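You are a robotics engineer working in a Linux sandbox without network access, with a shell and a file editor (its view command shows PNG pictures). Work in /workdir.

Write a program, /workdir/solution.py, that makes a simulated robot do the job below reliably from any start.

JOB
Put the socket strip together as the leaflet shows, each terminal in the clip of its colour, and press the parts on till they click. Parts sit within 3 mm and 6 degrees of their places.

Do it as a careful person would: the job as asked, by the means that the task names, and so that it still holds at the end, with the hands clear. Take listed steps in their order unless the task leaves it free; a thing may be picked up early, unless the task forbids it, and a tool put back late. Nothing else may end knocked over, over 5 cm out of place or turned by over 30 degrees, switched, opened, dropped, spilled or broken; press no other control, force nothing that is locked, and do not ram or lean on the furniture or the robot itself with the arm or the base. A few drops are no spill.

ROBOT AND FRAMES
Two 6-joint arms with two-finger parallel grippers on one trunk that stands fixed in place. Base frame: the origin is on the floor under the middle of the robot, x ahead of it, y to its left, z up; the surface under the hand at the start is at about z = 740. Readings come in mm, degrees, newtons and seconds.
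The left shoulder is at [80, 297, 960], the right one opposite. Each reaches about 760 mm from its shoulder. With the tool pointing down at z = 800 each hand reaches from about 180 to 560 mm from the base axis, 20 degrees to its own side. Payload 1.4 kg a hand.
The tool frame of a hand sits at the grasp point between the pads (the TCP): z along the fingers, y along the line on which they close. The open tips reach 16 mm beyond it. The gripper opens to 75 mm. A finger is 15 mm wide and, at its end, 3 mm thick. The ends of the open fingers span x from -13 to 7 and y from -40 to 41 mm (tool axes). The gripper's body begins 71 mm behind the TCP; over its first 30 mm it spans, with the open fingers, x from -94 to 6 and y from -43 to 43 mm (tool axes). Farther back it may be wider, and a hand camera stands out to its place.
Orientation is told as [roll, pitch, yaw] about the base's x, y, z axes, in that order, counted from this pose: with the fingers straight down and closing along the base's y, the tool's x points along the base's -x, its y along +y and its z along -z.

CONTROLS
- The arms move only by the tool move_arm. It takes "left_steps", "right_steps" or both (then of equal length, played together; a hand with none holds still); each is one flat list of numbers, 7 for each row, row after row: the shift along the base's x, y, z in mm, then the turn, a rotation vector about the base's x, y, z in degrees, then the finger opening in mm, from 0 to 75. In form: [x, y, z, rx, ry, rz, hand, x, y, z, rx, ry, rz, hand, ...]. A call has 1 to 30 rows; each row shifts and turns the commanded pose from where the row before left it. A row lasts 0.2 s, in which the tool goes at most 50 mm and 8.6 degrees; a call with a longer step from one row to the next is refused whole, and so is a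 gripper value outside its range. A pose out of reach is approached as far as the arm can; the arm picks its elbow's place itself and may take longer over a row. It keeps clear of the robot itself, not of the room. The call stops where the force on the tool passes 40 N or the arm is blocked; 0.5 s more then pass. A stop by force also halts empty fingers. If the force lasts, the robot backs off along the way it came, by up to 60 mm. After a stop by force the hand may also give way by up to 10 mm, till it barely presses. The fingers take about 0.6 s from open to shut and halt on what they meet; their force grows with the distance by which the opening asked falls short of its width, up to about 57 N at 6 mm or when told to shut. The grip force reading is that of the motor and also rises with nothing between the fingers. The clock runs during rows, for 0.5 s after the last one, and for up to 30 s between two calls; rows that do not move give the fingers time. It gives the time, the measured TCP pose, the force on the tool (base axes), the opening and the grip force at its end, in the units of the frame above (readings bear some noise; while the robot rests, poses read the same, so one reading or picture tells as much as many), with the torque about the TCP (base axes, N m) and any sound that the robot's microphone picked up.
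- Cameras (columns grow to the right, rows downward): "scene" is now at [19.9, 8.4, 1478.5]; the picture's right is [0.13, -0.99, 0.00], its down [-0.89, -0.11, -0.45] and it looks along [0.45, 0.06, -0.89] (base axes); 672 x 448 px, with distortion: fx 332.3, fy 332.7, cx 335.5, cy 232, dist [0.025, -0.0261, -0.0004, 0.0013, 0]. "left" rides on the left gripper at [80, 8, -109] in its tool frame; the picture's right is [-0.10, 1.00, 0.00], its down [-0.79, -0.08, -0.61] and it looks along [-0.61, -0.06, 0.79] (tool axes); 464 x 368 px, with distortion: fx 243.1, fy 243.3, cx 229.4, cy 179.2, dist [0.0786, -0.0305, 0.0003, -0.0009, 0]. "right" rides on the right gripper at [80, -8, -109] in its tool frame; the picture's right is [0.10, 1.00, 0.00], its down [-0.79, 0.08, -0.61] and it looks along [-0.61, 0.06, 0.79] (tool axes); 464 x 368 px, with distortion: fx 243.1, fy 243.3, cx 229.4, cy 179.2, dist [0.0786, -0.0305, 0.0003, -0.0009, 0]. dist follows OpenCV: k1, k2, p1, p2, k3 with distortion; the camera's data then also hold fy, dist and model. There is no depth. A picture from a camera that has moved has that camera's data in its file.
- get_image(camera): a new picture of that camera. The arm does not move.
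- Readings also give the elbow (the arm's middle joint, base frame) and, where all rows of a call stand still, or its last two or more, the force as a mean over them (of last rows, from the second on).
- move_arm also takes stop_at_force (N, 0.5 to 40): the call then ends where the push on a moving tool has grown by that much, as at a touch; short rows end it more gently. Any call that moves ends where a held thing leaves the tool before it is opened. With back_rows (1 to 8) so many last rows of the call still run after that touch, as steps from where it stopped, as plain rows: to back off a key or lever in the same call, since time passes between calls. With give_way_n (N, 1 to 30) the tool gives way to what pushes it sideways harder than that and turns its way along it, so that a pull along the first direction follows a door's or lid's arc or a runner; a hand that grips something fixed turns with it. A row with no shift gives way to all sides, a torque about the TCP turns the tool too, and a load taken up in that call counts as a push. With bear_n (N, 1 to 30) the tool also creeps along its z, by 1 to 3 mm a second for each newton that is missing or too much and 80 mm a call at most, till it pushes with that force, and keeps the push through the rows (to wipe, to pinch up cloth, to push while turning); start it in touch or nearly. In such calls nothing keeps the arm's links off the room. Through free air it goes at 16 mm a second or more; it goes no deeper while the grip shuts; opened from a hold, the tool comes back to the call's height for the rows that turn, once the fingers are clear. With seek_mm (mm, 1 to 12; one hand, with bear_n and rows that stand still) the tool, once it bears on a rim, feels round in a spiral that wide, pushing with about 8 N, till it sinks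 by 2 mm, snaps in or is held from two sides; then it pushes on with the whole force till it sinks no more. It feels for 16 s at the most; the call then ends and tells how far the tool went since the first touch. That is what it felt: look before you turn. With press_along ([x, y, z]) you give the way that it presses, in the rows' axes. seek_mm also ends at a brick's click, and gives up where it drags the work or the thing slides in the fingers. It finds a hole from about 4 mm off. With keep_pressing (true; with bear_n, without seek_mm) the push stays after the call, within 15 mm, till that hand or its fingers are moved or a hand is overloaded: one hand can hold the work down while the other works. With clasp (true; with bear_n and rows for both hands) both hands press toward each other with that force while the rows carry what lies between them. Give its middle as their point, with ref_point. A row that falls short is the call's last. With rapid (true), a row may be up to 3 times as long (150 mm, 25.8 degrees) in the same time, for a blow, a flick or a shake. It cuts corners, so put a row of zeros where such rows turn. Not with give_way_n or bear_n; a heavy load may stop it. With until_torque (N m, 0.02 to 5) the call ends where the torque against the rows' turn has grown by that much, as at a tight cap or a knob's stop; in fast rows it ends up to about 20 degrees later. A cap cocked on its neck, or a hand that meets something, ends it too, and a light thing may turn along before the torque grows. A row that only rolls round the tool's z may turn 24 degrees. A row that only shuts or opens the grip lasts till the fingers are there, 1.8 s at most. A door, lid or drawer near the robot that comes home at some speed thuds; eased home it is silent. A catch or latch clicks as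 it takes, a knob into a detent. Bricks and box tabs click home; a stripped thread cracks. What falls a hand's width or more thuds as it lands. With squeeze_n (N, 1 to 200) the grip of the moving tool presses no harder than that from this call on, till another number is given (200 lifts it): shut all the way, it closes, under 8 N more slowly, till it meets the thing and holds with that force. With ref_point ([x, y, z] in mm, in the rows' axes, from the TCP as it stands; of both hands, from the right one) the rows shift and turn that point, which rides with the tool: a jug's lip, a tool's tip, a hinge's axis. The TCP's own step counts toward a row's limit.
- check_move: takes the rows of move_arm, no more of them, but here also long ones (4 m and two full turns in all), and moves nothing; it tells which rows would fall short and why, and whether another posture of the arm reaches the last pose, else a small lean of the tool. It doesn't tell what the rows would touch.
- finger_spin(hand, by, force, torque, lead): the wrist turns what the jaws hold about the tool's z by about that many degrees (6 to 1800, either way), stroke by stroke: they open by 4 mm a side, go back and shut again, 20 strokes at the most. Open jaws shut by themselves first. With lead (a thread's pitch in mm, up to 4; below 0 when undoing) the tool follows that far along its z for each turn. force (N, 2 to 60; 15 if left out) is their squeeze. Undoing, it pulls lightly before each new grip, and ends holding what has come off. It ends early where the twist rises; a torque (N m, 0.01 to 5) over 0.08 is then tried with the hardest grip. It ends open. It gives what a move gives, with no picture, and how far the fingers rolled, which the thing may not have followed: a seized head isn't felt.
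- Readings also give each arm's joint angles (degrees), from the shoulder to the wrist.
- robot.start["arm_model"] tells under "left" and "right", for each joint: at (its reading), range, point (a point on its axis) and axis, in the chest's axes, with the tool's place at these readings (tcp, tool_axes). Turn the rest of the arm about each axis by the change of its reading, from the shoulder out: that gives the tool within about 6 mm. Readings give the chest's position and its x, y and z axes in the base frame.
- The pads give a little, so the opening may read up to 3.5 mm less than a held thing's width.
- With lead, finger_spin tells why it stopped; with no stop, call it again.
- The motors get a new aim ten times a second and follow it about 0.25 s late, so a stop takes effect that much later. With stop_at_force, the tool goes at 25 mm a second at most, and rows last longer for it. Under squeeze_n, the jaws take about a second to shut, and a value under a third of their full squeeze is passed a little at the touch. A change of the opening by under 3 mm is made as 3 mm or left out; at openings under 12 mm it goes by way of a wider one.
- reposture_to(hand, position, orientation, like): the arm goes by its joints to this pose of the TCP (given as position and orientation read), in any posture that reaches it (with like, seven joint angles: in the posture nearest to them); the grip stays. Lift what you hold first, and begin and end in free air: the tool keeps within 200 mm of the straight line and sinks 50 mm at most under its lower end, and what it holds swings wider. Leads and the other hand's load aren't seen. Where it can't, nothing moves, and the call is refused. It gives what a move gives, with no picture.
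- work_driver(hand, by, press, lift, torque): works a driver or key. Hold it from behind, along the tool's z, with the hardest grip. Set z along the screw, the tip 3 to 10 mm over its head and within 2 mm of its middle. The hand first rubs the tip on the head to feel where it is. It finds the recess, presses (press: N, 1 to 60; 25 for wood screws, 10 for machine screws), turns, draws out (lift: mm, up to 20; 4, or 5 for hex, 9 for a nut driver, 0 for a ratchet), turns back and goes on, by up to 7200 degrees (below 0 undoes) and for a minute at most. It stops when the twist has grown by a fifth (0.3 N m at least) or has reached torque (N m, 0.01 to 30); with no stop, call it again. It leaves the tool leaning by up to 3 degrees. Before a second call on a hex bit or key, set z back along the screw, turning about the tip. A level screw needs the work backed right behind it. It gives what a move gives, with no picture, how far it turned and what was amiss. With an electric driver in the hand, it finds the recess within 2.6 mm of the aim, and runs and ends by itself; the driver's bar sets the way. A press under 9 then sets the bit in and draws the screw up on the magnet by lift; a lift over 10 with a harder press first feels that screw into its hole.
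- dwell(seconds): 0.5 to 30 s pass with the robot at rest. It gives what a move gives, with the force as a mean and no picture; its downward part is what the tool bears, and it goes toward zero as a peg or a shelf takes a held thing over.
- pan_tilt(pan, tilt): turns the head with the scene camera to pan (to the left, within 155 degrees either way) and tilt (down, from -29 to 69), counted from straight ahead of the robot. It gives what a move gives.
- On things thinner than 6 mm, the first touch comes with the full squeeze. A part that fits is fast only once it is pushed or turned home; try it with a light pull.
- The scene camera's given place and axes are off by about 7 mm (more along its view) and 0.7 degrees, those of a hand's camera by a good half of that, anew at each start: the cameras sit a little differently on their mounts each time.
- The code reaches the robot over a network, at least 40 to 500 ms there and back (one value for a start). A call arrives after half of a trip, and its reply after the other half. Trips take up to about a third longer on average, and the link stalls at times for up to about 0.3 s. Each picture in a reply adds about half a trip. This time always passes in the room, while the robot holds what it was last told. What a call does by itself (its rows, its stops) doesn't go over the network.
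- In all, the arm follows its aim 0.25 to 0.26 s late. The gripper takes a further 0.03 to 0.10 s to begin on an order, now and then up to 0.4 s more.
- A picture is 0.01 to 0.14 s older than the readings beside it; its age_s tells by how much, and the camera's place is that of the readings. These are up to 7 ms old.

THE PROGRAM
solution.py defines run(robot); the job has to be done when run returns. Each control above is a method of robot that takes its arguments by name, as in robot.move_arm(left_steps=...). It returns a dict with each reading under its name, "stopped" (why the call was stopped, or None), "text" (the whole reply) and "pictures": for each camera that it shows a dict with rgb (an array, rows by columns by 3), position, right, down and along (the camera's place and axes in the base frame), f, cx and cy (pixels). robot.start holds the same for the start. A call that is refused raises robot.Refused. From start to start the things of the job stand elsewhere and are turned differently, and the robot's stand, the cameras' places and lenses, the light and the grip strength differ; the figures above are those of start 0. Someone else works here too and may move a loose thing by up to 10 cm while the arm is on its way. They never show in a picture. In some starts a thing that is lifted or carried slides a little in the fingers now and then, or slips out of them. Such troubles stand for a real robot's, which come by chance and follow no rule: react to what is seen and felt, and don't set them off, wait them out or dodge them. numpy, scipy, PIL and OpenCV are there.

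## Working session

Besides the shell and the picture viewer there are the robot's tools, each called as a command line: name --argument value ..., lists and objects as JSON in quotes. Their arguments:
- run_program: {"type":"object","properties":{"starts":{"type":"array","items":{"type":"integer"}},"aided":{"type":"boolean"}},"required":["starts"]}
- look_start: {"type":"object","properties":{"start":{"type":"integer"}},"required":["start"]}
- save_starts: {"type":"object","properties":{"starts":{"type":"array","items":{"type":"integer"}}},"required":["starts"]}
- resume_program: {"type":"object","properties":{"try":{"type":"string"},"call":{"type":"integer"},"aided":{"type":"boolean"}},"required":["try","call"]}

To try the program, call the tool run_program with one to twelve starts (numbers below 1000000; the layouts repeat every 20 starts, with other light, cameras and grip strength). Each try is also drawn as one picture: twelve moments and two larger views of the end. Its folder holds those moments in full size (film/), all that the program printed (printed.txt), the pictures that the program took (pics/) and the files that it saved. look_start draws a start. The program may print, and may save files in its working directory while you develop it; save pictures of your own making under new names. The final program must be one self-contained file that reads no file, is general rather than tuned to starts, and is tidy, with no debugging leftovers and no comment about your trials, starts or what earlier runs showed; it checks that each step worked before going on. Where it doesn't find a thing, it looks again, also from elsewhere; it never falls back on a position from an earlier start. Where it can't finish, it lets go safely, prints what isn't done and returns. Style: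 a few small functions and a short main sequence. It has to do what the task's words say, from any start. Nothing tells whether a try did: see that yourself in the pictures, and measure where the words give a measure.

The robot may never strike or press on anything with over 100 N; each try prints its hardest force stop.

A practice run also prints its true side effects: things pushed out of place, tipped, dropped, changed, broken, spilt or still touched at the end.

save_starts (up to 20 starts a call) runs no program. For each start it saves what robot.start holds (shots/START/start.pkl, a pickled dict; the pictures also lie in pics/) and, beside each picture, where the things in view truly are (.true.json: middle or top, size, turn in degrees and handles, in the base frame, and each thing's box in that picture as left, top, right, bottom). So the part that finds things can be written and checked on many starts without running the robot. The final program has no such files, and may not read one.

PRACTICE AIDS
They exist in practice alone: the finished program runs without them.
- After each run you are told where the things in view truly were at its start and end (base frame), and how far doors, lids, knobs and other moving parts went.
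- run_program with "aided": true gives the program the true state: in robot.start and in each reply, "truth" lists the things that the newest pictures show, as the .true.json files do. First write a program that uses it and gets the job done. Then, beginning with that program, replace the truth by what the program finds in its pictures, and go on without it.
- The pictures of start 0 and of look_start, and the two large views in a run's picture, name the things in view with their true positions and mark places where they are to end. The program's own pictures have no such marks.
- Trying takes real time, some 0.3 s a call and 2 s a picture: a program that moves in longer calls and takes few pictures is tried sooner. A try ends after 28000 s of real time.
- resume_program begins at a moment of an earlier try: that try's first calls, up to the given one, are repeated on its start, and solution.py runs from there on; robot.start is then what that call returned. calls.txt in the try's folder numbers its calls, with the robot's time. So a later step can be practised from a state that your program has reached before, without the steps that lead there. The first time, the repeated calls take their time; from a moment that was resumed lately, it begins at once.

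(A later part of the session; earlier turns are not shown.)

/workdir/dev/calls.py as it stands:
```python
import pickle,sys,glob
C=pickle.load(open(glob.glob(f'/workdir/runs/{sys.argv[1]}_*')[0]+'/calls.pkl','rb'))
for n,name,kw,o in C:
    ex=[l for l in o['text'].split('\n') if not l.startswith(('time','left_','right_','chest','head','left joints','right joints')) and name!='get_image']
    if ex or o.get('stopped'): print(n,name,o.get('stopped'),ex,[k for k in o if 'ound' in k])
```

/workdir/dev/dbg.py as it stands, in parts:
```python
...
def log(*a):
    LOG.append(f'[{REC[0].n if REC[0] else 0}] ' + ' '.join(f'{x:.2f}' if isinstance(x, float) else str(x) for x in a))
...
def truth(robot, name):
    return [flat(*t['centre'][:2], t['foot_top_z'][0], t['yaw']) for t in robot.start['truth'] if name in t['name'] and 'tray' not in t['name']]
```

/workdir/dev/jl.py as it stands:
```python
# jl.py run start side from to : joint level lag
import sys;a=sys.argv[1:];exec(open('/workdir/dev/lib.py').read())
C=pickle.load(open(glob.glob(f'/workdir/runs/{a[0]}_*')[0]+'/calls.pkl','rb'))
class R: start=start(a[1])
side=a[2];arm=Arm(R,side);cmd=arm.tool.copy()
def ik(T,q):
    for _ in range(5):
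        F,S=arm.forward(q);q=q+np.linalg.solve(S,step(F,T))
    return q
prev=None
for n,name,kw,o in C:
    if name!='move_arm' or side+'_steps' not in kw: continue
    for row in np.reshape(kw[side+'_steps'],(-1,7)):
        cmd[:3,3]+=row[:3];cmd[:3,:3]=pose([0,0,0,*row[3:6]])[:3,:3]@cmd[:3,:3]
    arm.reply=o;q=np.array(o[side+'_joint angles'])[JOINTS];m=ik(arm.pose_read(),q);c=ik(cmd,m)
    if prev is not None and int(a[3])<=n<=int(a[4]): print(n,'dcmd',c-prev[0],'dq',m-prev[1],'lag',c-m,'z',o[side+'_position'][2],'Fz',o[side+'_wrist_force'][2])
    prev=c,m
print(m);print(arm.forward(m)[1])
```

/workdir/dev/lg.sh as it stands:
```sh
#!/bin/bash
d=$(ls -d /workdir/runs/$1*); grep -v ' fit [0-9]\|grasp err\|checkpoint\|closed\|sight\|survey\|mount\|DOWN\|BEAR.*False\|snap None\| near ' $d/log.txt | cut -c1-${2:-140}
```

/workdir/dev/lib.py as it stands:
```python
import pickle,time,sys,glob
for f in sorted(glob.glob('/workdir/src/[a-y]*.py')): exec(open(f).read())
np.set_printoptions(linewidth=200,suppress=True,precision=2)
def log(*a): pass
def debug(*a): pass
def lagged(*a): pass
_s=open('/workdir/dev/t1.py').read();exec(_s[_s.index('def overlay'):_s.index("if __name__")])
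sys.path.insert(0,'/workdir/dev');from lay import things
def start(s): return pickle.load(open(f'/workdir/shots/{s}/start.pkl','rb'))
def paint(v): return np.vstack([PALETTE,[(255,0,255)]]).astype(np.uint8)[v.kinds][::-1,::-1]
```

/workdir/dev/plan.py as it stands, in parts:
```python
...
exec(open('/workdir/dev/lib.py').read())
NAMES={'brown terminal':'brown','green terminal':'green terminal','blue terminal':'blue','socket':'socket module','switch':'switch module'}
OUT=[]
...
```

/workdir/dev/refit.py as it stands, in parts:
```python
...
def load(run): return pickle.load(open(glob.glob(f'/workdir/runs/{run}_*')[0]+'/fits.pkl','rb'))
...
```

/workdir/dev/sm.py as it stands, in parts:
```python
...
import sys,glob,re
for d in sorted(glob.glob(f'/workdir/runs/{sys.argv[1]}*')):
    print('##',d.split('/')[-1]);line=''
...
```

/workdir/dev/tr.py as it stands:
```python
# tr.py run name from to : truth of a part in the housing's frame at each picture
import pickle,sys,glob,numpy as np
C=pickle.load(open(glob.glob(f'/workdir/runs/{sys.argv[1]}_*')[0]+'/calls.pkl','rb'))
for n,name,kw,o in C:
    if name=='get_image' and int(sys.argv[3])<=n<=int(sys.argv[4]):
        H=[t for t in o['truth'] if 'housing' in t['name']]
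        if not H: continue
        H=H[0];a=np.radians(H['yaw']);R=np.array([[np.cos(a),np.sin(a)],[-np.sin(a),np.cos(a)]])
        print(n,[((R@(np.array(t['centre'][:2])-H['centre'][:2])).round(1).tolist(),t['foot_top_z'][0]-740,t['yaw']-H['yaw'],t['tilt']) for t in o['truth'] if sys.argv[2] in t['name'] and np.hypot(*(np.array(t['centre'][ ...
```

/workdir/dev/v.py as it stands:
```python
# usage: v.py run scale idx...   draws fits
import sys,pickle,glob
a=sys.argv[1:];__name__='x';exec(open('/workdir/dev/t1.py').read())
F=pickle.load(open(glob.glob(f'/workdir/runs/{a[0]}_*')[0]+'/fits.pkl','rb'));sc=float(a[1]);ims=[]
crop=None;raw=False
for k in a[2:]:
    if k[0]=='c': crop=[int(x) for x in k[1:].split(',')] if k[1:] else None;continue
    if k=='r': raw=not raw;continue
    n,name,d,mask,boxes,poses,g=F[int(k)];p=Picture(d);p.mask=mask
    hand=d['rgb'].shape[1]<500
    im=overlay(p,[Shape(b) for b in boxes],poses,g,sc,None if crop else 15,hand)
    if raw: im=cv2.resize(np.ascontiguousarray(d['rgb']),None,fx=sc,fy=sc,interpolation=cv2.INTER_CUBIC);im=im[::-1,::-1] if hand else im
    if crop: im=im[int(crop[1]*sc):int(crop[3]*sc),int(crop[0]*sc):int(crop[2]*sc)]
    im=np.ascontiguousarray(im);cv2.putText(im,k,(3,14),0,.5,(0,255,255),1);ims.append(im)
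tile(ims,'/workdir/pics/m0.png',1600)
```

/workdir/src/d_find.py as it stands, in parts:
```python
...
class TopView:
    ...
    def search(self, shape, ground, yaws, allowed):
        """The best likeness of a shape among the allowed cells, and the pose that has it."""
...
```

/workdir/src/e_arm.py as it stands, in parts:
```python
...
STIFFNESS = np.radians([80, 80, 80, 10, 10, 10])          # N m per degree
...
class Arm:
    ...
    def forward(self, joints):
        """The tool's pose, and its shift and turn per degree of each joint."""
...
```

View /workdir/runs/018_start5/film.png

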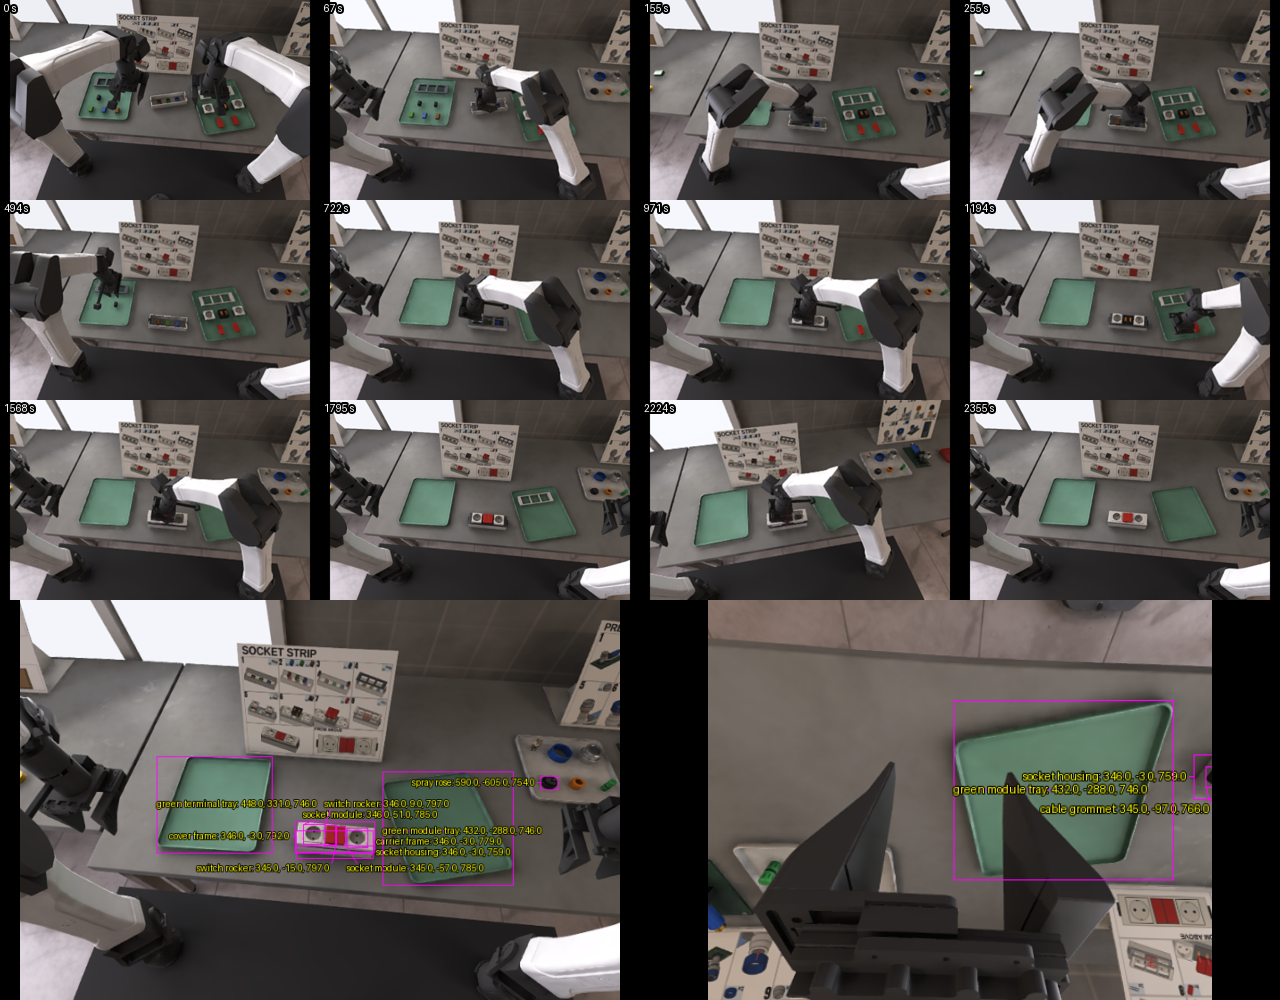

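```bash
cd /workdir && ls -la --time-style=full-iso runs/018_*/{printed.txt,pics/000*scene.png} 2>/dev/null | cut -c30-; cat > dev/ld.py <<'E'
# ld.py run [from to] : landings against the truth
import sys,glob,pickle,re,numpy as np
np.set_printoptions(linewidth=200,suppress=True,precision=1,formatter={'float':lambda x:'%5.1f'%x})
d=glob.glob(f'/workdir/runs/{sys.argv[1]}*')[0];C={n:o for n,_,_,o in pickle.load(open(d+'/calls.pkl','rb'))}
lo,hi=(int(sys.argv[2]),int(sys.argv[3])) if len(sys.argv)>2 else (0,1e9)
S={'brown':([-50],4),'green':([0],4),'blue':([50],4),'grommet':([-93.5,93.5],14),'carrier':([0],32),'socket':([-54,54],30),'switch':([0],30),'rocker':([-12,12],51),'cover':([0],46)}
N={'brown':'brown terminal','green':'green terminal','blue':'blue terminal','socket':'socket module','switch':'switch module'}
def tru(n,k):
    T=C[n].get('truth') or [];H=[t for t in T if 'housing' in t['name']]
    if not H: return ''
    H=H[0];a=np.radians(H['yaw']);R=np.array([[np.cos(a),np.sin(a)],[-np.sin(a),np.cos(a)]])
    P=[t for t in T if N.get(k,k) in t['name'] and 'tray' not in t['name'] and np.hypot(*(np.array(t['centre'][:2])-H['centre'][:2]))<120]
    if not P: return ''
    t=max(P,key=lambda t:t['foot_top_z'][0]);p=R@(np.array(t['centre'][:2])-H['centre'][:2])
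    x=min(S[k][0],key=lambda x:abs(x-p[0]))
    return f"T{np.array([p[0]-x,p[1],t['foot_top_z'][0]-740-S[k][1]])} yaw {(t['yaw']-H['yaw']+45)%90-45:.0f} tilt {t['tilt']}"
near=sc=''
for l in open(d+'/log.txt'):
    n=int(l[1:l.index(']')])
    if not lo<=n<=hi: continue
    A=[np.array([float(x) for x in s.replace(',',' ').split()]) for s in re.findall(r'\[([-\d\., e]+)\]',l[l.index(']'):])]
    if '===' in l: print(l.strip()[:100]);k=l.split()[3]
    elif ' near ' in l: near=A[0][:3]
    elif re.search(r' fit \d',l): sc=l.split()[2]+' '+' '.join('%.2f'%x for x in A[1])
    elif 'LAND' in l: print(n,re.search(r'\(.*\)',l).group().ljust(10),'near',near,'est',A[0][[0,1,2,5]],'F%4.1f'%A[1][2],tru(n,k),'|',sc)
    elif 'HOME' in l: print(n,'HOME'.ljust(35),'est',A[0][[0,1,2,5]],'     ',tru(n,k),'|',sc)
E
python dev/ld.py 018_start5 0 700
```

```text
55 1970-01-01 00:00:00.000000000 +0000 runs/018_start14/pics/000_scene.png
98 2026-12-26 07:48:56.971237192 +0000 runs/018_start14/printed.txt
19 1970-01-01 00:00:00.000000000 +0000 runs/018_start5/pics/000_scene.png
75 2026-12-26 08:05:15.983237192 +0000 runs/018_start5/printed.txt
[4] === move housing right 3.10 [428.12  -6.8 ] [330.   -2.5] [ -0. -15. 102.]
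[29] === fit brown terminal left 3.00 [  0. -15. -75.] [  0. -15. -90.]
56 (0, 0)     near [  0.2   0.8  -0.6] est [ -0.9  -0.8   4.4   0.3] F 6.7 T[ -2.0   0.0   5.0] yaw 0 tilt 1 | 19 0.73 0.58
62 (0, 0)     near [ -0.7  -0.1   0.5] est [  0.5   0.2   0.7   0.1] F 3.1 T[ -1.0   1.0   1.0] yaw -1 tilt 0 | 21 0.77 0.75
67 HOME                                est [  0.6   0.0  -0.4   0.3]       T[  0.0   1.0   0.0] yaw 0 tilt 0 | 22 0.76 0.67
[71] === fit green terminal left 3.00 [  0. -15. -90.] [  0.   -15.   -89.57]
90 (0, 0)     near [  1.2   0.7  -0.6] est [  0.3   2.5   5.2   0.3] F 5.5 T[ -0.1   3.0   5.0] yaw 0 tilt 1 | 31 0.86 0.62
96 (0, 0)     near [  1.5  -2.0   2.0] est [  1.4   1.0   4.5   0.1] F 3.6 T[  1.0   1.0   4.0] yaw 0 tilt 1 | 33 0.86 0.50
102 (0, 0)     near [ -0.6  -0.1  -0.4] est [  0.9   1.1   4.4  -0.0] F 2.9 T[ -0.0   1.0   4.0] yaw 0 tilt 2 | 35 0.83 0.33
108 (1, 0)     near [  0.8   0.7   0.8] est [ -0.5   1.1   4.5  -0.0] F 3.7 T[ -1.0   1.0   4.0] yaw 0 tilt 1 | 37 0.84 0.33
114 (-1, 0)    near [ -1.1  -1.5   0.2] est [  1.6   2.8   5.2   0.1] F 5.7 T[  1.0   2.0   5.0] yaw 0 tilt 1 | 39 0.85 0.81
120 (0, 0.8)   near [  1.8  -2.0   2.2] est [  0.4   0.1   1.3   0.1] F 3.9 T[  0.0   0.0   1.0] yaw 0 tilt 1 | 41 0.80 0.58
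125 HOME                                est [  0.2   0.2   0.0   0.1]       T[  0.0   0.0   0.0] yaw 0 tilt 1 | 42 0.80 0.75
[129] === fit blue terminal left 3.00 [  0. -15. -90.] [  0.  -15.  -89.2]
148 (0, 0)     near [  1.4   0.4   1.4] est [  0.3   0.6   5.1  -0.0] F 5.9 T[  1.0   0.9   4.0] yaw 1 tilt 1 | 51 0.83 0.50
154 (0, 0)     near [ -0.3  -0.2  -1.5] est [  1.8   1.6   5.4  -0.1] F 3.7 T[  2.0   1.9   5.0] yaw 1 tilt 1 | 53 0.87 0.64
160 (0, 0)     near [ -0.9   0.4   2.5] est [  2.5   1.3   5.5  -0.0] F 6.1 T[  2.0   1.0   5.0] yaw 0 tilt 1 | 55 0.79 0.58
166 (1, 0)     near [ -0.7  -0.2  -0.9] est [  1.2   1.6   5.3  -0.0] F 4.4 T[  1.0   1.0   5.0] yaw 0 tilt 0 | 57 0.81 0.36
172 (-1, 0)    near [ -4.2   2.4  -2.3] est [  1.7   2.2   5.4   0.1] F 3.9 T[  2.0   2.0   5.0] yaw 0 tilt 1 | 59 0.86 0.67
178 (0, 0.8)   near [  0.2  -1.7   3.1] est [  1.8   2.1   5.3   0.4] F 5.2 T[  1.0   2.0   5.0] yaw 0 tilt 1 | 61 0.83 0.60
184 (0, -0.8)  near [  1.3  -0.3   1.2] est [  2.7   0.5   5.5  -0.1] F 6.6 T[  2.0  -0.0   5.0] yaw -1 tilt 1 | 63 0.82 0.58
190 (0, 0)     near [ -1.1   0.2  -2.0] est [  2.8   2.2   4.5   0.3] F 4.0 T[  1.0   2.0   5.0] yaw 0 tilt 1 | 65 0.84 0.60
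196 (2, 0)     near [  1.0   0.4   1.2] est [ -0.9   3.0   4.4   0.2] F 3.1 T[ -2.0   3.0   5.0] yaw 0 tilt 0 | 67 0.83 0.60
202 (-2, 0)    near [ -1.9   2.8   0.2] est [  2.7   0.1   4.2   0.1] F 4.6 T[  1.0  -0.0   5.0] yaw 0 tilt 1 | 69 0.81 0.67
208 (1, 1)     near [  1.7  -1.0  -0.1] est [  0.6  -0.2   1.3  -0.1] F 2.0 T[  0.0  -0.0   2.0] yaw 0 tilt 1 | 71 0.81 0.75
213 HOME                                est [  0.9  -0.0  -0.3  -0.1]       T[  0.0  -0.0   0.0] yaw 0 tilt 1 | 72 0.81 0.75
[217] === fit grommet left 3.00 [ -0. -15.  -0.] [  0.   -15.     1.21]
232 (0, 0)     near [  0.5   2.9  -0.2] est [ -0.7   0.7  22.8  -0.1] F 6.8 T[ -0.5   3.0  22.0] yaw 0 tilt 0 | 79 0.87 0.74
238 (0, 0)     near [ -0.1  -0.1  -2.2] est [ -0.6   0.4  21.7  -0.1] F 5.1 T[ -0.5   2.0  21.0] yaw -1 tilt 0 | 81 0.88 0.88
244 (0, 0)     near [  0.1   1.2  -0.1] est [  0.2  -0.4  17.1   0.1] F 2.0 T[  0.5   1.0  16.0] yaw -1 tilt 0 | 83 0.87 0.84
249 HOME                                est [ -0.0  -0.9   0.6   0.1]       T[  1.5   1.0   0.0] yaw -1 tilt 0 | 84 0.83 0.87
[253] === fit grommet left 3.29 [ -0. -15.  -0.] [ -0.  -15.    1.2]
[259] === fit grommet left 3.60 [ -0. -15.  -0.] [ -0. -15.  -0.]
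278 (0, 0)     near [  2.1  -0.1   0.3] est [ -0.1   0.5  18.7   0.0] F 1.9 T[  0.5  -1.0  19.0] yaw 0 tilt 1 | 94 0.80 0.91
283 HOME                                est [  0.1  -0.5   0.3  -0.4]       T[  0.5   0.0   0.0] yaw 0 tilt 0 | 95 0.75 0.83
[287] === fit carrier left 3.31 [  0. -15. -90.] [  0.   -15.   -87.76]
304 (0, 0)     near [ -1.6   3.0  -4.0] est [  0.3   2.6   4.8   0.3] F 1.7 T[  0.0   2.0   5.0] yaw 0 tilt 1 | 103 0.67 0.52
310 (0, 0)     near [  0.6   0.8  -0.9] est [  1.9   1.5   4.2   0.1] F 2.6 T[  2.0   1.0   5.0] yaw 0 tilt 1 | 105 0.76 0.55
316 (0, 0)     near [  1.2  -2.2   1.4] est [  2.6  -0.1   3.4  -0.1] F 1.5 T[  2.0  -1.0   4.0] yaw 0 tilt 1 | 107 0.75 0.56
323 HOME                                est [  0.8  -0.0  -1.1  -0.1]       T[  0.0   0.0   0.0] yaw 0 tilt 0 | 108 0.70 0.53
[327] === fit socket right 3.00 [  0. -15.  15.] [  0.   -15.    90.38]
344 (0, 0)     near [  0.1  -0.1   1.6] est [ -0.8   0.9  15.6  -0.3] F 0.9 T[  0.0   1.0  15.0] yaw -1 tilt 1 | 115 0.85 0.95
350 (0, 0)     near [ -3.1  -3.8  -2.4] est [ -5.9   4.2  17.3  -0.0] F 1.8 T[ -5.0   5.0  17.0] yaw -1 tilt 2 | 117 0.83 0.92
356 (0, 0)     near [  1.8   3.1   3.6] est [ -0.9   0.3  14.6  -0.3] F 5.6 T[ -1.0   1.0  15.0] yaw -1 tilt 0 | 119 0.84 0.93
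362 (1, 0)     near [ -0.4   1.9   2.5] est [ -0.5   1.6  16.7  -0.2] F 6.4 T[ -1.0   2.0  16.0] yaw -1 tilt 0 | 121 0.80 0.74
368 (-1, 0)    near [ -1.2   0.4   0.4] est [ -2.3   2.4  17.2  -0.5] F 4.2 T[ -3.0   3.0  16.0] yaw -1 tilt 1 | 123 0.82 0.79
374 (0, 0.8)   near [ -1.3  -0.9  -1.9] est [ -2.9   2.7  17.1  -0.3] F 5.4 T[ -4.0   3.0  16.0] yaw -1 tilt 1 | 125 0.90 0.81
380 (0, -0.8)  near [  0.8   0.0  -2.2] est [ -0.6   0.5  16.3  -0.6] F 3.4 T[ -2.0   1.0  15.0] yaw -1 tilt 0 | 127 0.81 0.82
386 (0, 0)     near [ -1.7  -1.1  -2.6] est [ -4.2   3.9  16.8  -0.1] F 2.7 T[ -4.0   4.0  16.0] yaw -1 tilt 1 | 129 0.84 0.89
392 (2, 0)     near [  2.2   3.5   3.8] est [  0.3   1.4  15.9  -0.2] F 3.4 T[  1.0   2.0  15.0] yaw -1 tilt 0 | 131 0.84 0.87
398 (-2, 0)    near [ -1.3  -1.8  -0.0] est [ -4.4   1.4  16.6  -0.3] F 4.7 T[ -4.0   1.0  16.0] yaw 0 tilt 0 | 133 0.85 0.91
404 (1, 1)     near [  1.9   2.0   2.0] est [ -0.5   2.1  16.4  -0.5] F 4.1 T[ -0.0   2.1  16.0] yaw 0 tilt 0 | 135 0.80 0.91
410 (-1, -1)   near [ -0.1   0.3  -1.0] est [ -5.0   1.4  16.6  -0.3] F 5.4 T[ -5.0   1.0  16.0] yaw 0 tilt 0 | 137 0.83 0.91
[421] === fit socket right 3.00 [  0. -15.  15.] [  0. -15.  90.]
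438 (0, 0)     near [  1.2  -0.8   2.4] est [ -0.5   0.0  10.2  -0.1] F 2.0 T[  0.0  -0.9   4.0] yaw 0 tilt 2 | 144 0.88 0.38
443 HOME                                est [ -4.5   0.4   5.9  -0.1]       T[ -0.0   0.1   0.0] yaw 0 tilt 0 | 145 0.71 0.40
[447] === fit socket right 3.00 [  0. -15.  15.] [  0.   -15.    89.42]
462 (0, 0)     near [  1.8  -1.1   0.9] est [ -0.3   0.0  10.9  -0.1] F 1.7 T[ -0.0   0.9  11.0] yaw 0 tilt 1 | 152 0.91 0.95
467 HOME                                est [ -0.6  -0.3  -0.4  -0.2]       T[ -0.0   0.1   0.0] yaw 0 tilt 0 | 153 0.87 0.93
[471] === fit switch right 3.00 [ -0. -15. 105.] [ -0.   -15.    89.08]
486 (0, 0)     near [  1.2  -0.1  -1.0] est [  0.3   0.6  14.0   0.0] F 3.7 T[ -0.0   1.0  15.0] yaw 0 tilt 0 | 160 0.96 0.82
492 (0, 0)     near [  0.3   1.0   0.1] est [  0.2   1.2  16.2  -0.2] F 3.6 T[ -2.0   1.0  15.0] yaw 0 tilt 1 | 162 0.96 0.71
498 (0, 0)     near [ -0.2   0.4  -0.3] est [ -1.6   2.0  16.7   0.2] F 4.7 T[ -3.0   1.9  16.0] yaw 0 tilt 0 | 164 0.96 0.68
504 (1, 0)     near [ -0.4   0.1   1.9] est [  0.7   0.8  15.7   0.2] F 4.1 T[ -1.0   1.0  15.0] yaw 0 tilt 1 | 166 0.96 0.75
510 (-1, 0)    near [  0.7   0.4  -0.2] est [  0.8   0.9  15.9  -0.1] F 3.4 T[ -0.0   1.0  15.0] yaw 0 tilt 1 | 168 0.94 0.74
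516 (0, 0.8)   near [ -0.1   1.3   2.6] est [ -1.3   1.4  17.3  -0.1] F 6.8 T[ -3.0   1.9  16.0] yaw 0 tilt 1 | 170 0.97 0.71
522 (0, -0.8)  near [  1.3   1.1  -0.3] est [  0.5  -0.8  16.0  -0.2] F 4.2 T[ -1.0  -0.0  15.0] yaw 0 tilt 1 | 172 0.97 0.75
528 (0, 0)     near [ -1.0  -1.1   0.3] est [  0.9   0.5  13.4   0.1] F 1.5 T[ -0.0   1.0  12.0] yaw 0 tilt 1 | 174 0.96 0.61
533 HOME                                est [  1.3   0.2   1.0  -0.1]       T[  0.0   0.0   0.0] yaw 0 tilt 0 | 175 0.96 0.63
[537] === fit rocker right 3.00 [ -0. -15. 105.] [ -0.   -15.    89.63]
556 (0, 0)     near [  1.1   1.1   0.1] est [  0.1   0.3   3.9  -0.2] F 1.7 T[  3.0   0.8   6.0] yaw 0 tilt 1 | 184 0.90 0.76
564 HOME                                est [ -0.1   0.3   3.6  -0.2]       T[  3.0   0.8   6.0] yaw 0 tilt 1 | 185 0.92 0.82
570 (0, 0)     near [  0.5   0.9   0.8] est [  0.1   0.4   3.7  -0.1] F 2.5 T[  3.0   0.8   6.0] yaw 0 tilt 0 | 187 0.92 0.84
578 HOME                                est [ -0.0   0.4   3.6  -0.1]       T[  3.0   1.0   6.0] yaw -1 tilt 1 | 188 0.92 0.82
584 (0, 0)     near [  0.2   0.8   0.6] est [ -0.8   1.0   3.7  -0.2] F 4.4 T[  2.0   1.0   6.0] yaw -1 tilt 1 | 190 0.92 0.84
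592 HOME                                est [ -0.8   1.1   3.8  -0.2]       T[  1.0   2.0   6.0] yaw -1 tilt 1 | 191 0.90 0.84
598 (1, 0)     near [ -1.7   0.7  -0.0] est [ -0.6   2.0   4.0   0.1] F 1.8 T[  2.0   2.0   6.0] yaw -1 tilt 0 | 193 0.89 0.82
604 (-1, 0)    near [ -0.9  -1.9   0.4] est [ -1.3   0.8   5.1  -0.2] F 4.3 T[  1.0   1.0   5.0] yaw -1 tilt 2 | 195 0.87 0.51
610 (0, 0.8)   near [  0.6   0.5  -0.9] est [ -0.1   2.1   6.4  -0.3] F 7.6 T[  1.0   1.8   6.0] yaw 0 tilt 1 | 197 0.86 0.61
616 (0, -0.8)  near [ -0.4   0.6   0.2] est [ -0.9   0.9   5.7  -0.3] F 4.7 T[ -0.0   0.8   5.0] yaw 0 tilt 1 | 199 0.90 0.48
622 (0, 0)     near [ -0.9  -2.1  -1.8] est [ -1.5   0.7   6.2   0.3] F 5.0 T[ -0.0   0.8   5.0] yaw 1 tilt 1 | 201 0.90 0.39
628 (2, 0)     near [ -0.1  -0.9   0.2] est [  1.4   1.9   6.5  -0.4] F 5.5 T[  3.0   1.8   6.0] yaw 0 tilt 2 | 203 0.92 0.48
634 (-2, 0)    near [  0.2   1.2   0.7] est [ -3.2   0.5   6.5  -0.1] F 6.4 T[ -2.0   0.8   6.0] yaw 0 tilt 2 | 205 0.86 0.59
640 (1, 1)     near [  0.6  -0.9  -0.1] est [  1.7   2.7   5.8   0.0] F 5.1 T[  2.9   2.8   6.0] yaw 0 tilt 1 | 207 0.89 0.50
646 (-1, -1)   near [ -0.4  -1.3  -2.1] est [ -3.3   1.4   6.0  -0.2] F 5.3 T[ -2.0   1.8   6.0] yaw 0 tilt 1 | 209 0.83 0.61
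[657] === fit rocker right 3.00 [ -0. -15. 105.] [  0. -15.  90.]
674 (0, 0)     near [  0.7  -2.1  -1.2] est [ -0.3   1.7   4.0  -0.2] F 4.7 T[  2.0   2.0   6.0] yaw -1 tilt 1 | 216 0.86 0.74
682 HOME                                est [ -0.2   1.7   3.9  -0.2]       T[  2.0   1.8   6.0] yaw 0 tilt 1 | 217 0.86 0.77
688 (0, 0)     near [  0.3   0.1  -1.1] est [ -2.8   1.3   3.6   0.0] F 2.7 T[ -0.0   1.8   6.0] yaw 0 tilt 0 | 219 0.87 0.77
693 HOME                                est [ -2.4  -0.1  -2.0  -0.0]       T[  0.0   1.0   0.0] yaw -1 tilt 1 | 220 0.90 0.26
[697] === fit rocker right 6.00 [  0. -15. -75.] [ -0.   -15.    89.27]
```

```bash
cd /workdir && python dev/jl.py 018_start5 5 right 338 392 | cut -c1-190
```

```text
Traceback (most recent call last):
  File "/workdir/dev/jl.py", line 3, in <module>
    C=pickle.load(open(glob.glob(f'/workdir/runs/{a[0]}_*')[0]+'/calls.pkl','rb'))
                       ~~~~~~~~~~~~~~~~~~~~~~~~~~~~~~~~~~~~^^^
IndexError: list index out of range
```

```bash
cd /workdir && sed -i 's/{a\[0\]}_\*/{a[0]}*/' dev/jl.py dev/v.py dev/refit.py; sed -i 's/{sys.argv\[1\]}_\*/{sys.argv[1]}*/' dev/tr.py dev/calls.py; sed -i "s/^np.set_printoptions.*/np.set_printoptions(linewidth=200,suppress=True,precision=2,formatter={'float':lambda x:'%5.2f'%x})/" dev/lib.py;  python dev/jl.py 018_start5 5 right 338 392 | cut -c1-190
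```

```text
338 dcmd [39.66 24.22 -33.08 14.91 -8.92 -36.36] dq [39.34 22.42 -33.65 14.86 -8.97 -35.97] lag [ 0.25  0.81 -0.63  0.67 -0.36 -0.54] z 844.1 Fz -0.1
340 dcmd [-1.71 -3.11  2.95 -2.92  1.41  1.48] dq [-1.11 -0.23  1.61 -1.36  0.66  0.36] lag [-0.34 -2.08  0.71 -0.89  0.39  0.59] z 839.0 Fz -1.4
342 dcmd [ 0.00  2.80  1.10 -1.81 -1.40 -0.00] dq [ 0.02 -0.18  1.18 -1.86 -0.54  0.10] lag [-0.37  0.91  0.63 -0.85 -0.47  0.48] z 835.9 Fz 1.2
343 dcmd [ 0.00  1.04  0.84 -1.76  0.00 -1.33] dq [ 0.02  0.58  0.92 -1.66  0.02 -0.23] lag [-0.39  1.37  0.56 -0.95 -0.50 -0.62] z 828.2 Fz 0.9
345 dcmd [ 0.00 -3.61 -1.57  2.29 -0.00  0.00] dq [-0.11 -0.47 -0.04  1.04 -0.03 -0.21] lag [-0.28 -1.78 -0.97  0.30 -0.47 -0.41] z 831.3 Fz -2.7
346 dcmd [ 1.03 -0.60 -1.47  2.52  0.00 -0.00] dq [ 0.34 -0.86 -0.82  1.88 -0.09 -0.00] lag [ 0.42 -1.52 -1.62  0.94 -0.38 -0.41] z 840.5 Fz -3.9
348 dcmd [ 0.09  3.65  1.56 -2.87  0.00  0.00] dq [ 0.12  1.21  0.03 -0.77 -0.11  0.02] lag [ 0.40  0.92 -0.09 -1.15 -0.27 -0.43] z 831.8 Fz 1.0
349 dcmd [-0.00  0.82  0.60 -2.04  1.00 -0.00] dq [ 0.11  0.26  0.21 -2.72  0.43  0.08] lag [ 0.28  1.48  0.29 -0.47  0.30 -0.50] z 830.4 Fz 1.8
351 dcmd [ 0.00 -3.49 -2.05  1.97  0.00  0.00] dq [-0.10 -0.53 -0.04  0.30  0.01 -0.04] lag [ 0.39 -1.48 -1.71  1.19  0.29 -0.46] z 834.4 Fz -2.8
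352 dcmd [-1.02 -0.84 -0.83  3.13 -1.15  0.00] dq [-0.37 -0.43 -1.52  3.67 -0.42 -0.23] lag [-0.26 -1.89 -1.03  0.65 -0.44 -0.23] z 842.6 Fz -3.2
354 dcmd [-0.05  3.50  2.01 -3.28  0.00  1.10] dq [-0.04  0.32  0.76 -2.28 -0.08  0.40] lag [-0.26  1.29  0.23 -0.35 -0.36  0.47] z 838.0 Fz 2.2
355 dcmd [ 0.00  1.19  0.86 -1.29  1.13 -0.00] dq [ 0.02  1.33  0.26 -0.14  0.28  0.19] lag [-0.28  1.15  0.83 -1.50  0.49  0.28] z 826.8 Fz 5.6
357 dcmd [-0.00 -3.12 -2.34  3.26 -0.00  0.00] dq [ 0.01 -0.21 -0.24  0.67  0.04 -0.04] lag [-0.29 -1.76 -1.27  1.09  0.45  0.32] z 829.1 Fz -2.4
358 dcmd [ 1.16 -0.97 -0.79  1.59  0.00 -1.19] dq [ 0.58 -0.95 -1.04  1.88  0.13 -0.09] lag [ 0.29 -1.78 -1.02  0.81  0.32 -0.77] z 840.0 Fz -3.2
360 dcmd [-1.21  3.43  2.15 -3.34 -1.09 -0.00] dq [-0.29  0.58  0.21 -1.35 -0.11 -0.07] lag [-0.63  1.07  0.91 -1.19 -0.65 -0.70] z 835.4 Fz 2.3
361 dcmd [-0.21  0.85  1.28 -2.11 -0.16  0.00] dq [-0.45  0.42  1.20 -1.65 -0.29 -0.04] lag [-0.38  1.50  0.99 -1.65 -0.52 -0.66] z 827.6 Fz 6.4
363 dcmd [ 0.00 -3.59 -2.19  3.11  0.00 -0.00] dq [-0.08 -0.22 -0.34  0.98 -0.05 -0.06] lag [-0.30 -1.87 -0.86  0.47 -0.46 -0.60] z 830.3 Fz -3.6
364 dcmd [ 1.10 -0.85 -0.85  1.92  1.05 -0.00] dq [ 0.34 -1.08 -0.50  1.48  0.12 -0.13] lag [ 0.45 -1.64 -1.21  0.91  0.47 -0.47] z 839.9 Fz -3.6
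366 dcmd [ 0.30  3.99  1.44 -3.07  0.15  1.41] dq [ 0.54  1.22 -0.36 -1.11  0.19  0.65] lag [ 0.22  1.13  0.60 -1.05  0.43  0.30] z 833.0 Fz 0.5
367 dcmd [-1.22  0.86  0.92 -1.84  0.00  0.00] dq [-0.63  0.35  0.67 -1.29  0.03  0.03] lag [-0.38  1.64  0.85 -1.60  0.39  0.27] z 828.0 Fz 4.2
369 dcmd [ 0.00 -3.66 -2.27  3.16 -0.00  0.00] dq [-0.13 -0.45 -0.16  0.98  0.01 -0.11] lag [-0.25 -1.56 -1.26  0.58  0.38  0.37] z 831.6 Fz -3.0
370 dcmd [ 1.08 -1.10 -0.30  1.79 -1.29 -1.67] dq [ 0.41 -1.02 -0.43  1.49 -0.25 -0.66] lag [ 0.43 -1.64 -1.13  0.88 -0.66 -0.63] z 840.5 Fz -2.5
372 dcmd [-0.00  3.78  1.79 -3.22 -0.08  1.40] dq [ 0.10  1.12  0.39 -1.48 -0.02  0.19] lag [ 0.33  1.02  0.27 -0.85 -0.71  0.57] z 831.1 Fz 1.6
373 dcmd [-1.21  0.78  0.70 -1.69 -0.05  0.12] dq [-0.54  0.21  0.45 -1.32 -0.30  0.29] lag [-0.34  1.60  0.52 -1.22 -0.47  0.41] z 828.2 Fz 5.4
375 dcmd [-0.00 -3.65 -2.11  2.91 -0.00 -0.00] dq [-0.05 -0.25 -0.72  0.94  0.04  0.14] lag [-0.29 -1.80 -0.87  0.74 -0.51  0.26] z 832.9 Fz -1.6
376 dcmd [ 1.24 -1.03 -0.47  2.08  1.20 -1.35] dq [ 0.67 -0.65 -0.68  2.32  0.18 -0.61] lag [ 0.28 -2.18 -0.65  0.50  0.51 -0.48] z 839.7 Fz -3.2
378 dcmd [-1.18  3.30  2.42 -3.62  0.13  1.52] dq [-0.56  0.33  1.63 -2.91  0.10  0.61] lag [-0.34  0.79  0.13 -0.20  0.54  0.44] z 831.2 Fz 1.3
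379 dcmd [ 1.19  0.82  0.52 -1.16  0.00 -0.00] dq [ 0.43  0.51 -0.13  0.09  0.06  0.12] lag [ 0.43  1.11  0.79 -1.45  0.48  0.32] z 827.9 Fz 3.4
381 dcmd [-0.00 -3.50 -2.25  3.22  0.00  0.00] dq [ 0.06 -0.58 -0.53  0.98  0.01 -0.01] lag [ 0.36 -1.82 -0.93  0.80  0.47  0.33] z 834.2 Fz -2.3
382 dcmd [-1.18 -1.03 -0.70  1.84 -1.34 -1.60] dq [-0.40 -1.33 -0.12  1.53 -0.30 -0.58] lag [-0.42 -1.52 -1.51  1.10 -0.57 -0.69] z 843.9 Fz -2.7
384 dcmd [-0.08  4.06  1.58 -3.01  0.00  0.00] dq [-0.01  1.74  0.18 -1.41 -0.00 -0.11] lag [-0.48  0.80 -0.12 -0.50 -0.57 -0.58] z 830.8 Fz 0.8
385 dcmd [-0.05  0.70  0.75 -1.77 -0.00  1.30] dq [-0.15  0.42 -0.02 -1.41 -0.02  0.16] lag [-0.38  1.08  0.65 -0.86 -0.55  0.57] z 828.5 Fz 2.7
387 dcmd [ 0.00 -3.22 -2.50  2.74  0.00  0.00] dq [-0.09 -0.45 -0.12  0.30  0.01 -0.03] lag [-0.29 -1.69 -1.72  1.58 -0.56  0.59] z 832.3 Fz -3.5
388 dcmd [ 1.15 -1.24 -0.21  2.21 -0.00 -0.00] dq [ 0.58 -1.29 -0.73  2.97 -0.06  0.35] lag [ 0.28 -1.64 -1.20  0.82 -0.50  0.24] z 843.7 Fz -3.4
390 dcmd [-1.30  3.47  2.38 -3.37  1.35 -1.34] dq [-0.49  0.92  0.11 -1.58  0.36 -0.46] lag [-0.52  0.91  1.06 -0.97  0.49 -0.64] z 837.1 Fz 2.9
391 dcmd [-0.05  0.82  1.41 -1.98  0.00  0.00] dq [-0.07  0.17  2.01 -1.90 -0.03 -0.03] lag [-0.50  1.55  0.47 -1.05  0.52 -0.61] z 827.5 Fz 3.4
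[-36.11 -0.73 112.30 65.06 89.38 -34.52]
[[ 2.84 -0.17 -3.90 -3.41 -1.73  0.02]
 [ 3.21  0.13  2.84  2.49 -2.33  0.77]
 [-0.00 -3.92 -3.98  0.39  0.40 -0.02]
 [ 0.00  0.59  0.59  0.59 -0.81  0.05]
 [ 0.00  0.81  0.81  0.81  0.59 -0.03]
 [ 1.00  0.00 -0.00 -0.00 -0.06 -1.00]]
```

```bash
cd /workdir && cat >> dev/jl.py <<'E'
E
python - <<'E'
s=open('/workdir/dev/jl.py').read()
s=s.replace("'lag',c-m,'z',o[side+'_position'][2],'Fz',o[side+'_wrist_force'][2])","'lag',c-m,'tq',tq,'rd',(q-m)[1:4])")
s=s.replace("    if prev is not None and","    S=arm.forward(m)[1];tq=-(np.degrees(S[:3]).T@o[side+'_wrist_force']/1000+S[3:].T@o[side+'_wrist_torque'])/STIFFNESS\n    if prev is not None and")
s=s.replace("'dcmd',c-prev[0],'dq',m-prev[1],","'dcmd',(c-prev[0])[1:4],'dq',(m-prev[1])[1:4],")
open('/workdir/dev/jl.py','w').write(s)
E
python dev/jl.py 018_start5 5 right 338 392 | cut -c1-190
```

```text
338 dcmd [24.22 -33.08 14.91] dq [22.42 -33.65 14.86] lag [ 0.25  0.81 -0.63  0.67 -0.36 -0.54] tq [-0.12 -0.58 -1.63 -9.58  0.02 -1.14] rd [-0.04  0.04  0.09]
340 dcmd [-3.11  2.95 -2.92] dq [-0.23  1.61 -1.36] lag [-0.34 -2.08  0.71 -0.89  0.39  0.59] tq [-0.11  0.07  1.13  7.93  0.47  1.17] rd [-0.01  0.03 -0.05]
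342 dcmd [ 2.80  1.10 -1.81] dq [-0.18  1.18 -1.86] lag [-0.37  0.91  0.63 -0.85 -0.47  0.48] tq [-0.30  0.44  0.48  1.60  0.71  0.07] rd [-0.02  0.05  0.01]
343 dcmd [ 1.04  0.84 -1.76] dq [ 0.58  0.92 -1.66] lag [-0.39  1.37  0.56 -0.95 -0.50 -0.62] tq [-0.36  0.30  0.28  0.71  0.91 -0.58] rd [-0.01  0.03 -0.04]
345 dcmd [-3.61 -1.57  2.29] dq [-0.47 -0.04  1.04] lag [-0.28 -1.78 -0.97  0.30 -0.47 -0.41] tq [ 0.23 -0.82 -0.59 -0.81 -0.64 -0.08] rd [ 0.06 -0.03  0.13]
346 dcmd [-0.60 -1.47  2.52] dq [-0.86 -0.82  1.88] lag [ 0.42 -1.52 -1.62  0.94 -0.38 -0.41] tq [ 0.18 -1.19 -0.85 -1.17 -0.89  0.25] rd [ 0.02 -0.01  0.05]
348 dcmd [ 3.65  1.56 -2.87] dq [ 1.21  0.03 -0.77] lag [ 0.40  0.92 -0.09 -1.15 -0.27 -0.43] tq [ 0.38 -0.08 -0.73 -5.24 -1.19 -0.71] rd [-0.09  0.06  0.02]
349 dcmd [ 0.82  0.60 -2.04] dq [ 0.26  0.21 -2.72] lag [ 0.28  1.48  0.29 -0.47  0.30 -0.50] tq [ 0.14  0.51  0.27 -0.13 -0.09 -0.17] rd [-0.05  0.05  0.04]
351 dcmd [-3.49 -2.05  1.97] dq [-0.53 -0.04  0.30] lag [ 0.39 -1.48 -1.71  1.19  0.29 -0.46] tq [-0.02 -0.83 -0.52 -0.34  0.01 -0.05] rd [-0.02 -0.01  0.14]
352 dcmd [-0.84 -0.83  3.13] dq [-0.43 -1.52  3.67] lag [-0.26 -1.89 -1.03  0.65 -0.44 -0.23] tq [-0.25 -1.01 -0.76 -1.35  0.78 -0.73] rd [-0.09  0.00  0.07]
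354 dcmd [ 3.50  2.01 -3.28] dq [ 0.32  0.76 -2.28] lag [-0.26  1.29  0.23 -0.35 -0.36  0.47] tq [-0.16  0.63  0.40  0.15  0.01  0.41] rd [-0.00 -0.05  0.05]
355 dcmd [ 1.19  0.86 -1.29] dq [ 1.33  0.26 -0.14] lag [-0.28  1.15  0.83 -1.50  0.49  0.28] tq [-0.29  1.93  1.64  4.25  1.25  0.41] rd [-0.03  0.08 -0.01]
357 dcmd [-3.12 -2.34  3.26] dq [-0.21 -0.24  0.67] lag [-0.29 -1.76 -1.27  1.09  0.45  0.32] tq [-0.03 -0.76 -0.58 -1.05  0.20  0.22] rd [-0.02  0.02  0.12]
358 dcmd [-0.97 -0.79  1.59] dq [-0.95 -1.04  1.88] lag [ 0.29 -1.78 -1.02  0.81  0.32 -0.77] tq [ 0.05 -0.94 -0.53 -0.03  0.14 -0.30] rd [-0.08 -0.04  0.04]
360 dcmd [ 3.43  2.15 -3.34] dq [ 0.58  0.21 -1.35] lag [-0.63  1.07  0.91 -1.19 -0.65 -0.70] tq [-0.17  0.63  0.31 -0.48  0.47 -0.42] rd [ 0.04  0.04  0.09]
361 dcmd [ 0.85  1.28 -2.11] dq [ 0.42  1.20 -1.65] lag [-0.38  1.50  0.99 -1.65 -0.52 -0.66] tq [-0.13  1.98  1.24  1.29 -0.08 -0.09] rd [-0.07  0.04  0.04]
363 dcmd [-3.59 -2.19  3.11] dq [-0.22 -0.34  0.98] lag [-0.30 -1.87 -0.86  0.47 -0.46 -0.60] tq [-0.05 -1.17 -0.89 -1.73  0.08 -0.44] rd [-0.05  0.08  0.05]
364 dcmd [-0.85 -0.85  1.92] dq [-1.08 -0.50  1.48] lag [ 0.45 -1.64 -1.21  0.91  0.47 -0.47] tq [ 0.45 -1.07 -0.64 -0.30 -1.25  0.03] rd [-0.07  0.08 -0.03]
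366 dcmd [ 3.99  1.44 -3.07] dq [ 1.22 -0.36 -1.11] lag [ 0.22  1.13  0.60 -1.05  0.43  0.30] tq [-0.22  0.08 -0.02 -0.69  0.76  0.07] rd [-0.09  0.14 -0.12]
367 dcmd [ 0.86  0.92 -1.84] dq [ 0.35  0.67 -1.29] lag [-0.38  1.64  0.85 -1.60  0.39  0.27] tq [-0.15  1.11  0.42 -1.57  0.92 -0.30] rd [-0.04  0.07 -0.03]
369 dcmd [-3.66 -2.27  3.16] dq [-0.45 -0.16  0.98] lag [-0.25 -1.56 -1.26  0.58  0.38  0.37] tq [-0.29 -0.80 -0.33  1.00  0.97  0.01] rd [-0.09  0.13 -0.01]
370 dcmd [-1.10 -0.30  1.79] dq [-1.02 -0.43  1.49] lag [ 0.43 -1.64 -1.13  0.88 -0.66 -0.63] tq [ 0.08 -0.72 -0.40  0.07 -0.54 -0.16] rd [ 0.03 -0.03  0.10]
372 dcmd [ 3.78  1.79 -3.22] dq [ 1.12  0.39 -1.48] lag [ 0.33  1.02  0.27 -0.85 -0.71  0.57] tq [ 0.21  0.31 -0.11 -2.19 -1.01  0.07] rd [-0.08  0.18 -0.02]
373 dcmd [ 0.78  0.70 -1.69] dq [ 0.21  0.45 -1.32] lag [-0.34  1.60  0.52 -1.22 -0.47  0.41] tq [ 0.30  1.62  1.07  1.00 -1.83  0.46] rd [ 0.01 -0.08  0.10]
375 dcmd [-3.65 -2.11  2.91] dq [-0.25 -0.72  0.94] lag [-0.29 -1.80 -0.87  0.74 -0.51  0.26] tq [-0.09 -0.20  0.47  4.23 -0.29  0.82] rd [-0.04  0.05  0.05]
376 dcmd [-1.03 -0.47  2.08] dq [-0.65 -0.68  2.32] lag [ 0.28 -2.18 -0.65  0.50  0.51 -0.48] tq [ 0.20 -0.89 -0.40  0.78 -0.31  0.01] rd [-0.09  0.02  0.03]
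378 dcmd [ 3.30  2.42 -3.62] dq [ 0.33  1.63 -2.91] lag [-0.34  0.79  0.13 -0.20  0.54  0.44] tq [ 0.15  0.21 -0.24 -2.57 -0.27 -0.14] rd [-0.12  0.09 -0.06]
379 dcmd [ 0.82  0.52 -1.16] dq [ 0.51 -0.13  0.09] lag [ 0.43  1.11  0.79 -1.45  0.48  0.32] tq [ 0.37  1.00  0.55  0.03 -0.76  0.33] rd [-0.03  0.12 -0.05]
381 dcmd [-3.50 -2.25  3.22] dq [-0.58 -0.53  0.98] lag [ 0.36 -1.82 -0.93  0.80  0.47  0.33] tq [ 0.20 -0.48  0.14  3.02 -0.42  0.50] rd [-0.05  0.05  0.08]
382 dcmd [-1.03 -0.70  1.84] dq [-1.33 -0.12  1.53] lag [-0.42 -1.52 -1.51  1.10 -0.57 -0.69] tq [-0.06 -0.74 -0.33  0.70 -0.02 -0.09] rd [-0.12  0.18 -0.06]
384 dcmd [ 4.06  1.58 -3.01] dq [ 1.74  0.18 -1.41] lag [-0.48  0.80 -0.12 -0.50 -0.57 -0.58] tq [-0.23 -0.16 -0.82 -5.63  0.45 -0.80] rd [ 0.04 -0.10  0.15]
385 dcmd [ 0.70  0.75 -1.77] dq [ 0.42 -0.02 -1.41] lag [-0.38  1.08  0.65 -0.86 -0.55  0.57] tq [ 0.12  0.80  0.51  0.38 -0.80  0.42] rd [-0.09  0.12 -0.04]
387 dcmd [-3.22 -2.50  2.74] dq [-0.45 -0.12  0.30] lag [-0.29 -1.69 -1.72  1.58 -0.56  0.59] tq [-0.14 -0.96 -0.43  0.87  0.15  0.26] rd [-0.14  0.04  0.06]
388 dcmd [-1.24 -0.21  2.21] dq [-1.29 -0.73  2.97] lag [ 0.28 -1.64 -1.20  0.82 -0.50  0.24] tq [ 0.14 -0.99 -0.62 -0.25 -0.69  0.48] rd [-0.05  0.17 -0.11]
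390 dcmd [ 3.47  2.38 -3.37] dq [ 0.92  0.11 -1.58] lag [-0.52  0.91  1.06 -0.97  0.49 -0.64] tq [-0.16  0.89  0.63  0.85  0.73 -0.53] rd [-0.07  0.16 -0.02]
391 dcmd [ 0.82  1.41 -1.98] dq [ 0.17  2.01 -1.90] lag [-0.50  1.55  0.47 -1.05  0.52 -0.61] tq [-0.05  1.08  0.86  1.67  0.01 -0.16] rd [-0.05 -0.05  0.08]
[-36.11 -0.73 112.30 65.06 89.38 -34.52]
[[ 2.84 -0.17 -3.90 -3.41 -1.73  0.02]
 [ 3.21  0.13  2.84  2.49 -2.33  0.77]
 [-0.00 -3.92 -3.98  0.39  0.40 -0.02]
 [ 0.00  0.59  0.59  0.59 -0.81  0.05]
 [ 0.00  0.81  0.81  0.81  0.59 -0.03]
 [ 1.00  0.00 -0.00 -0.00 -0.06 -1.00]]
```

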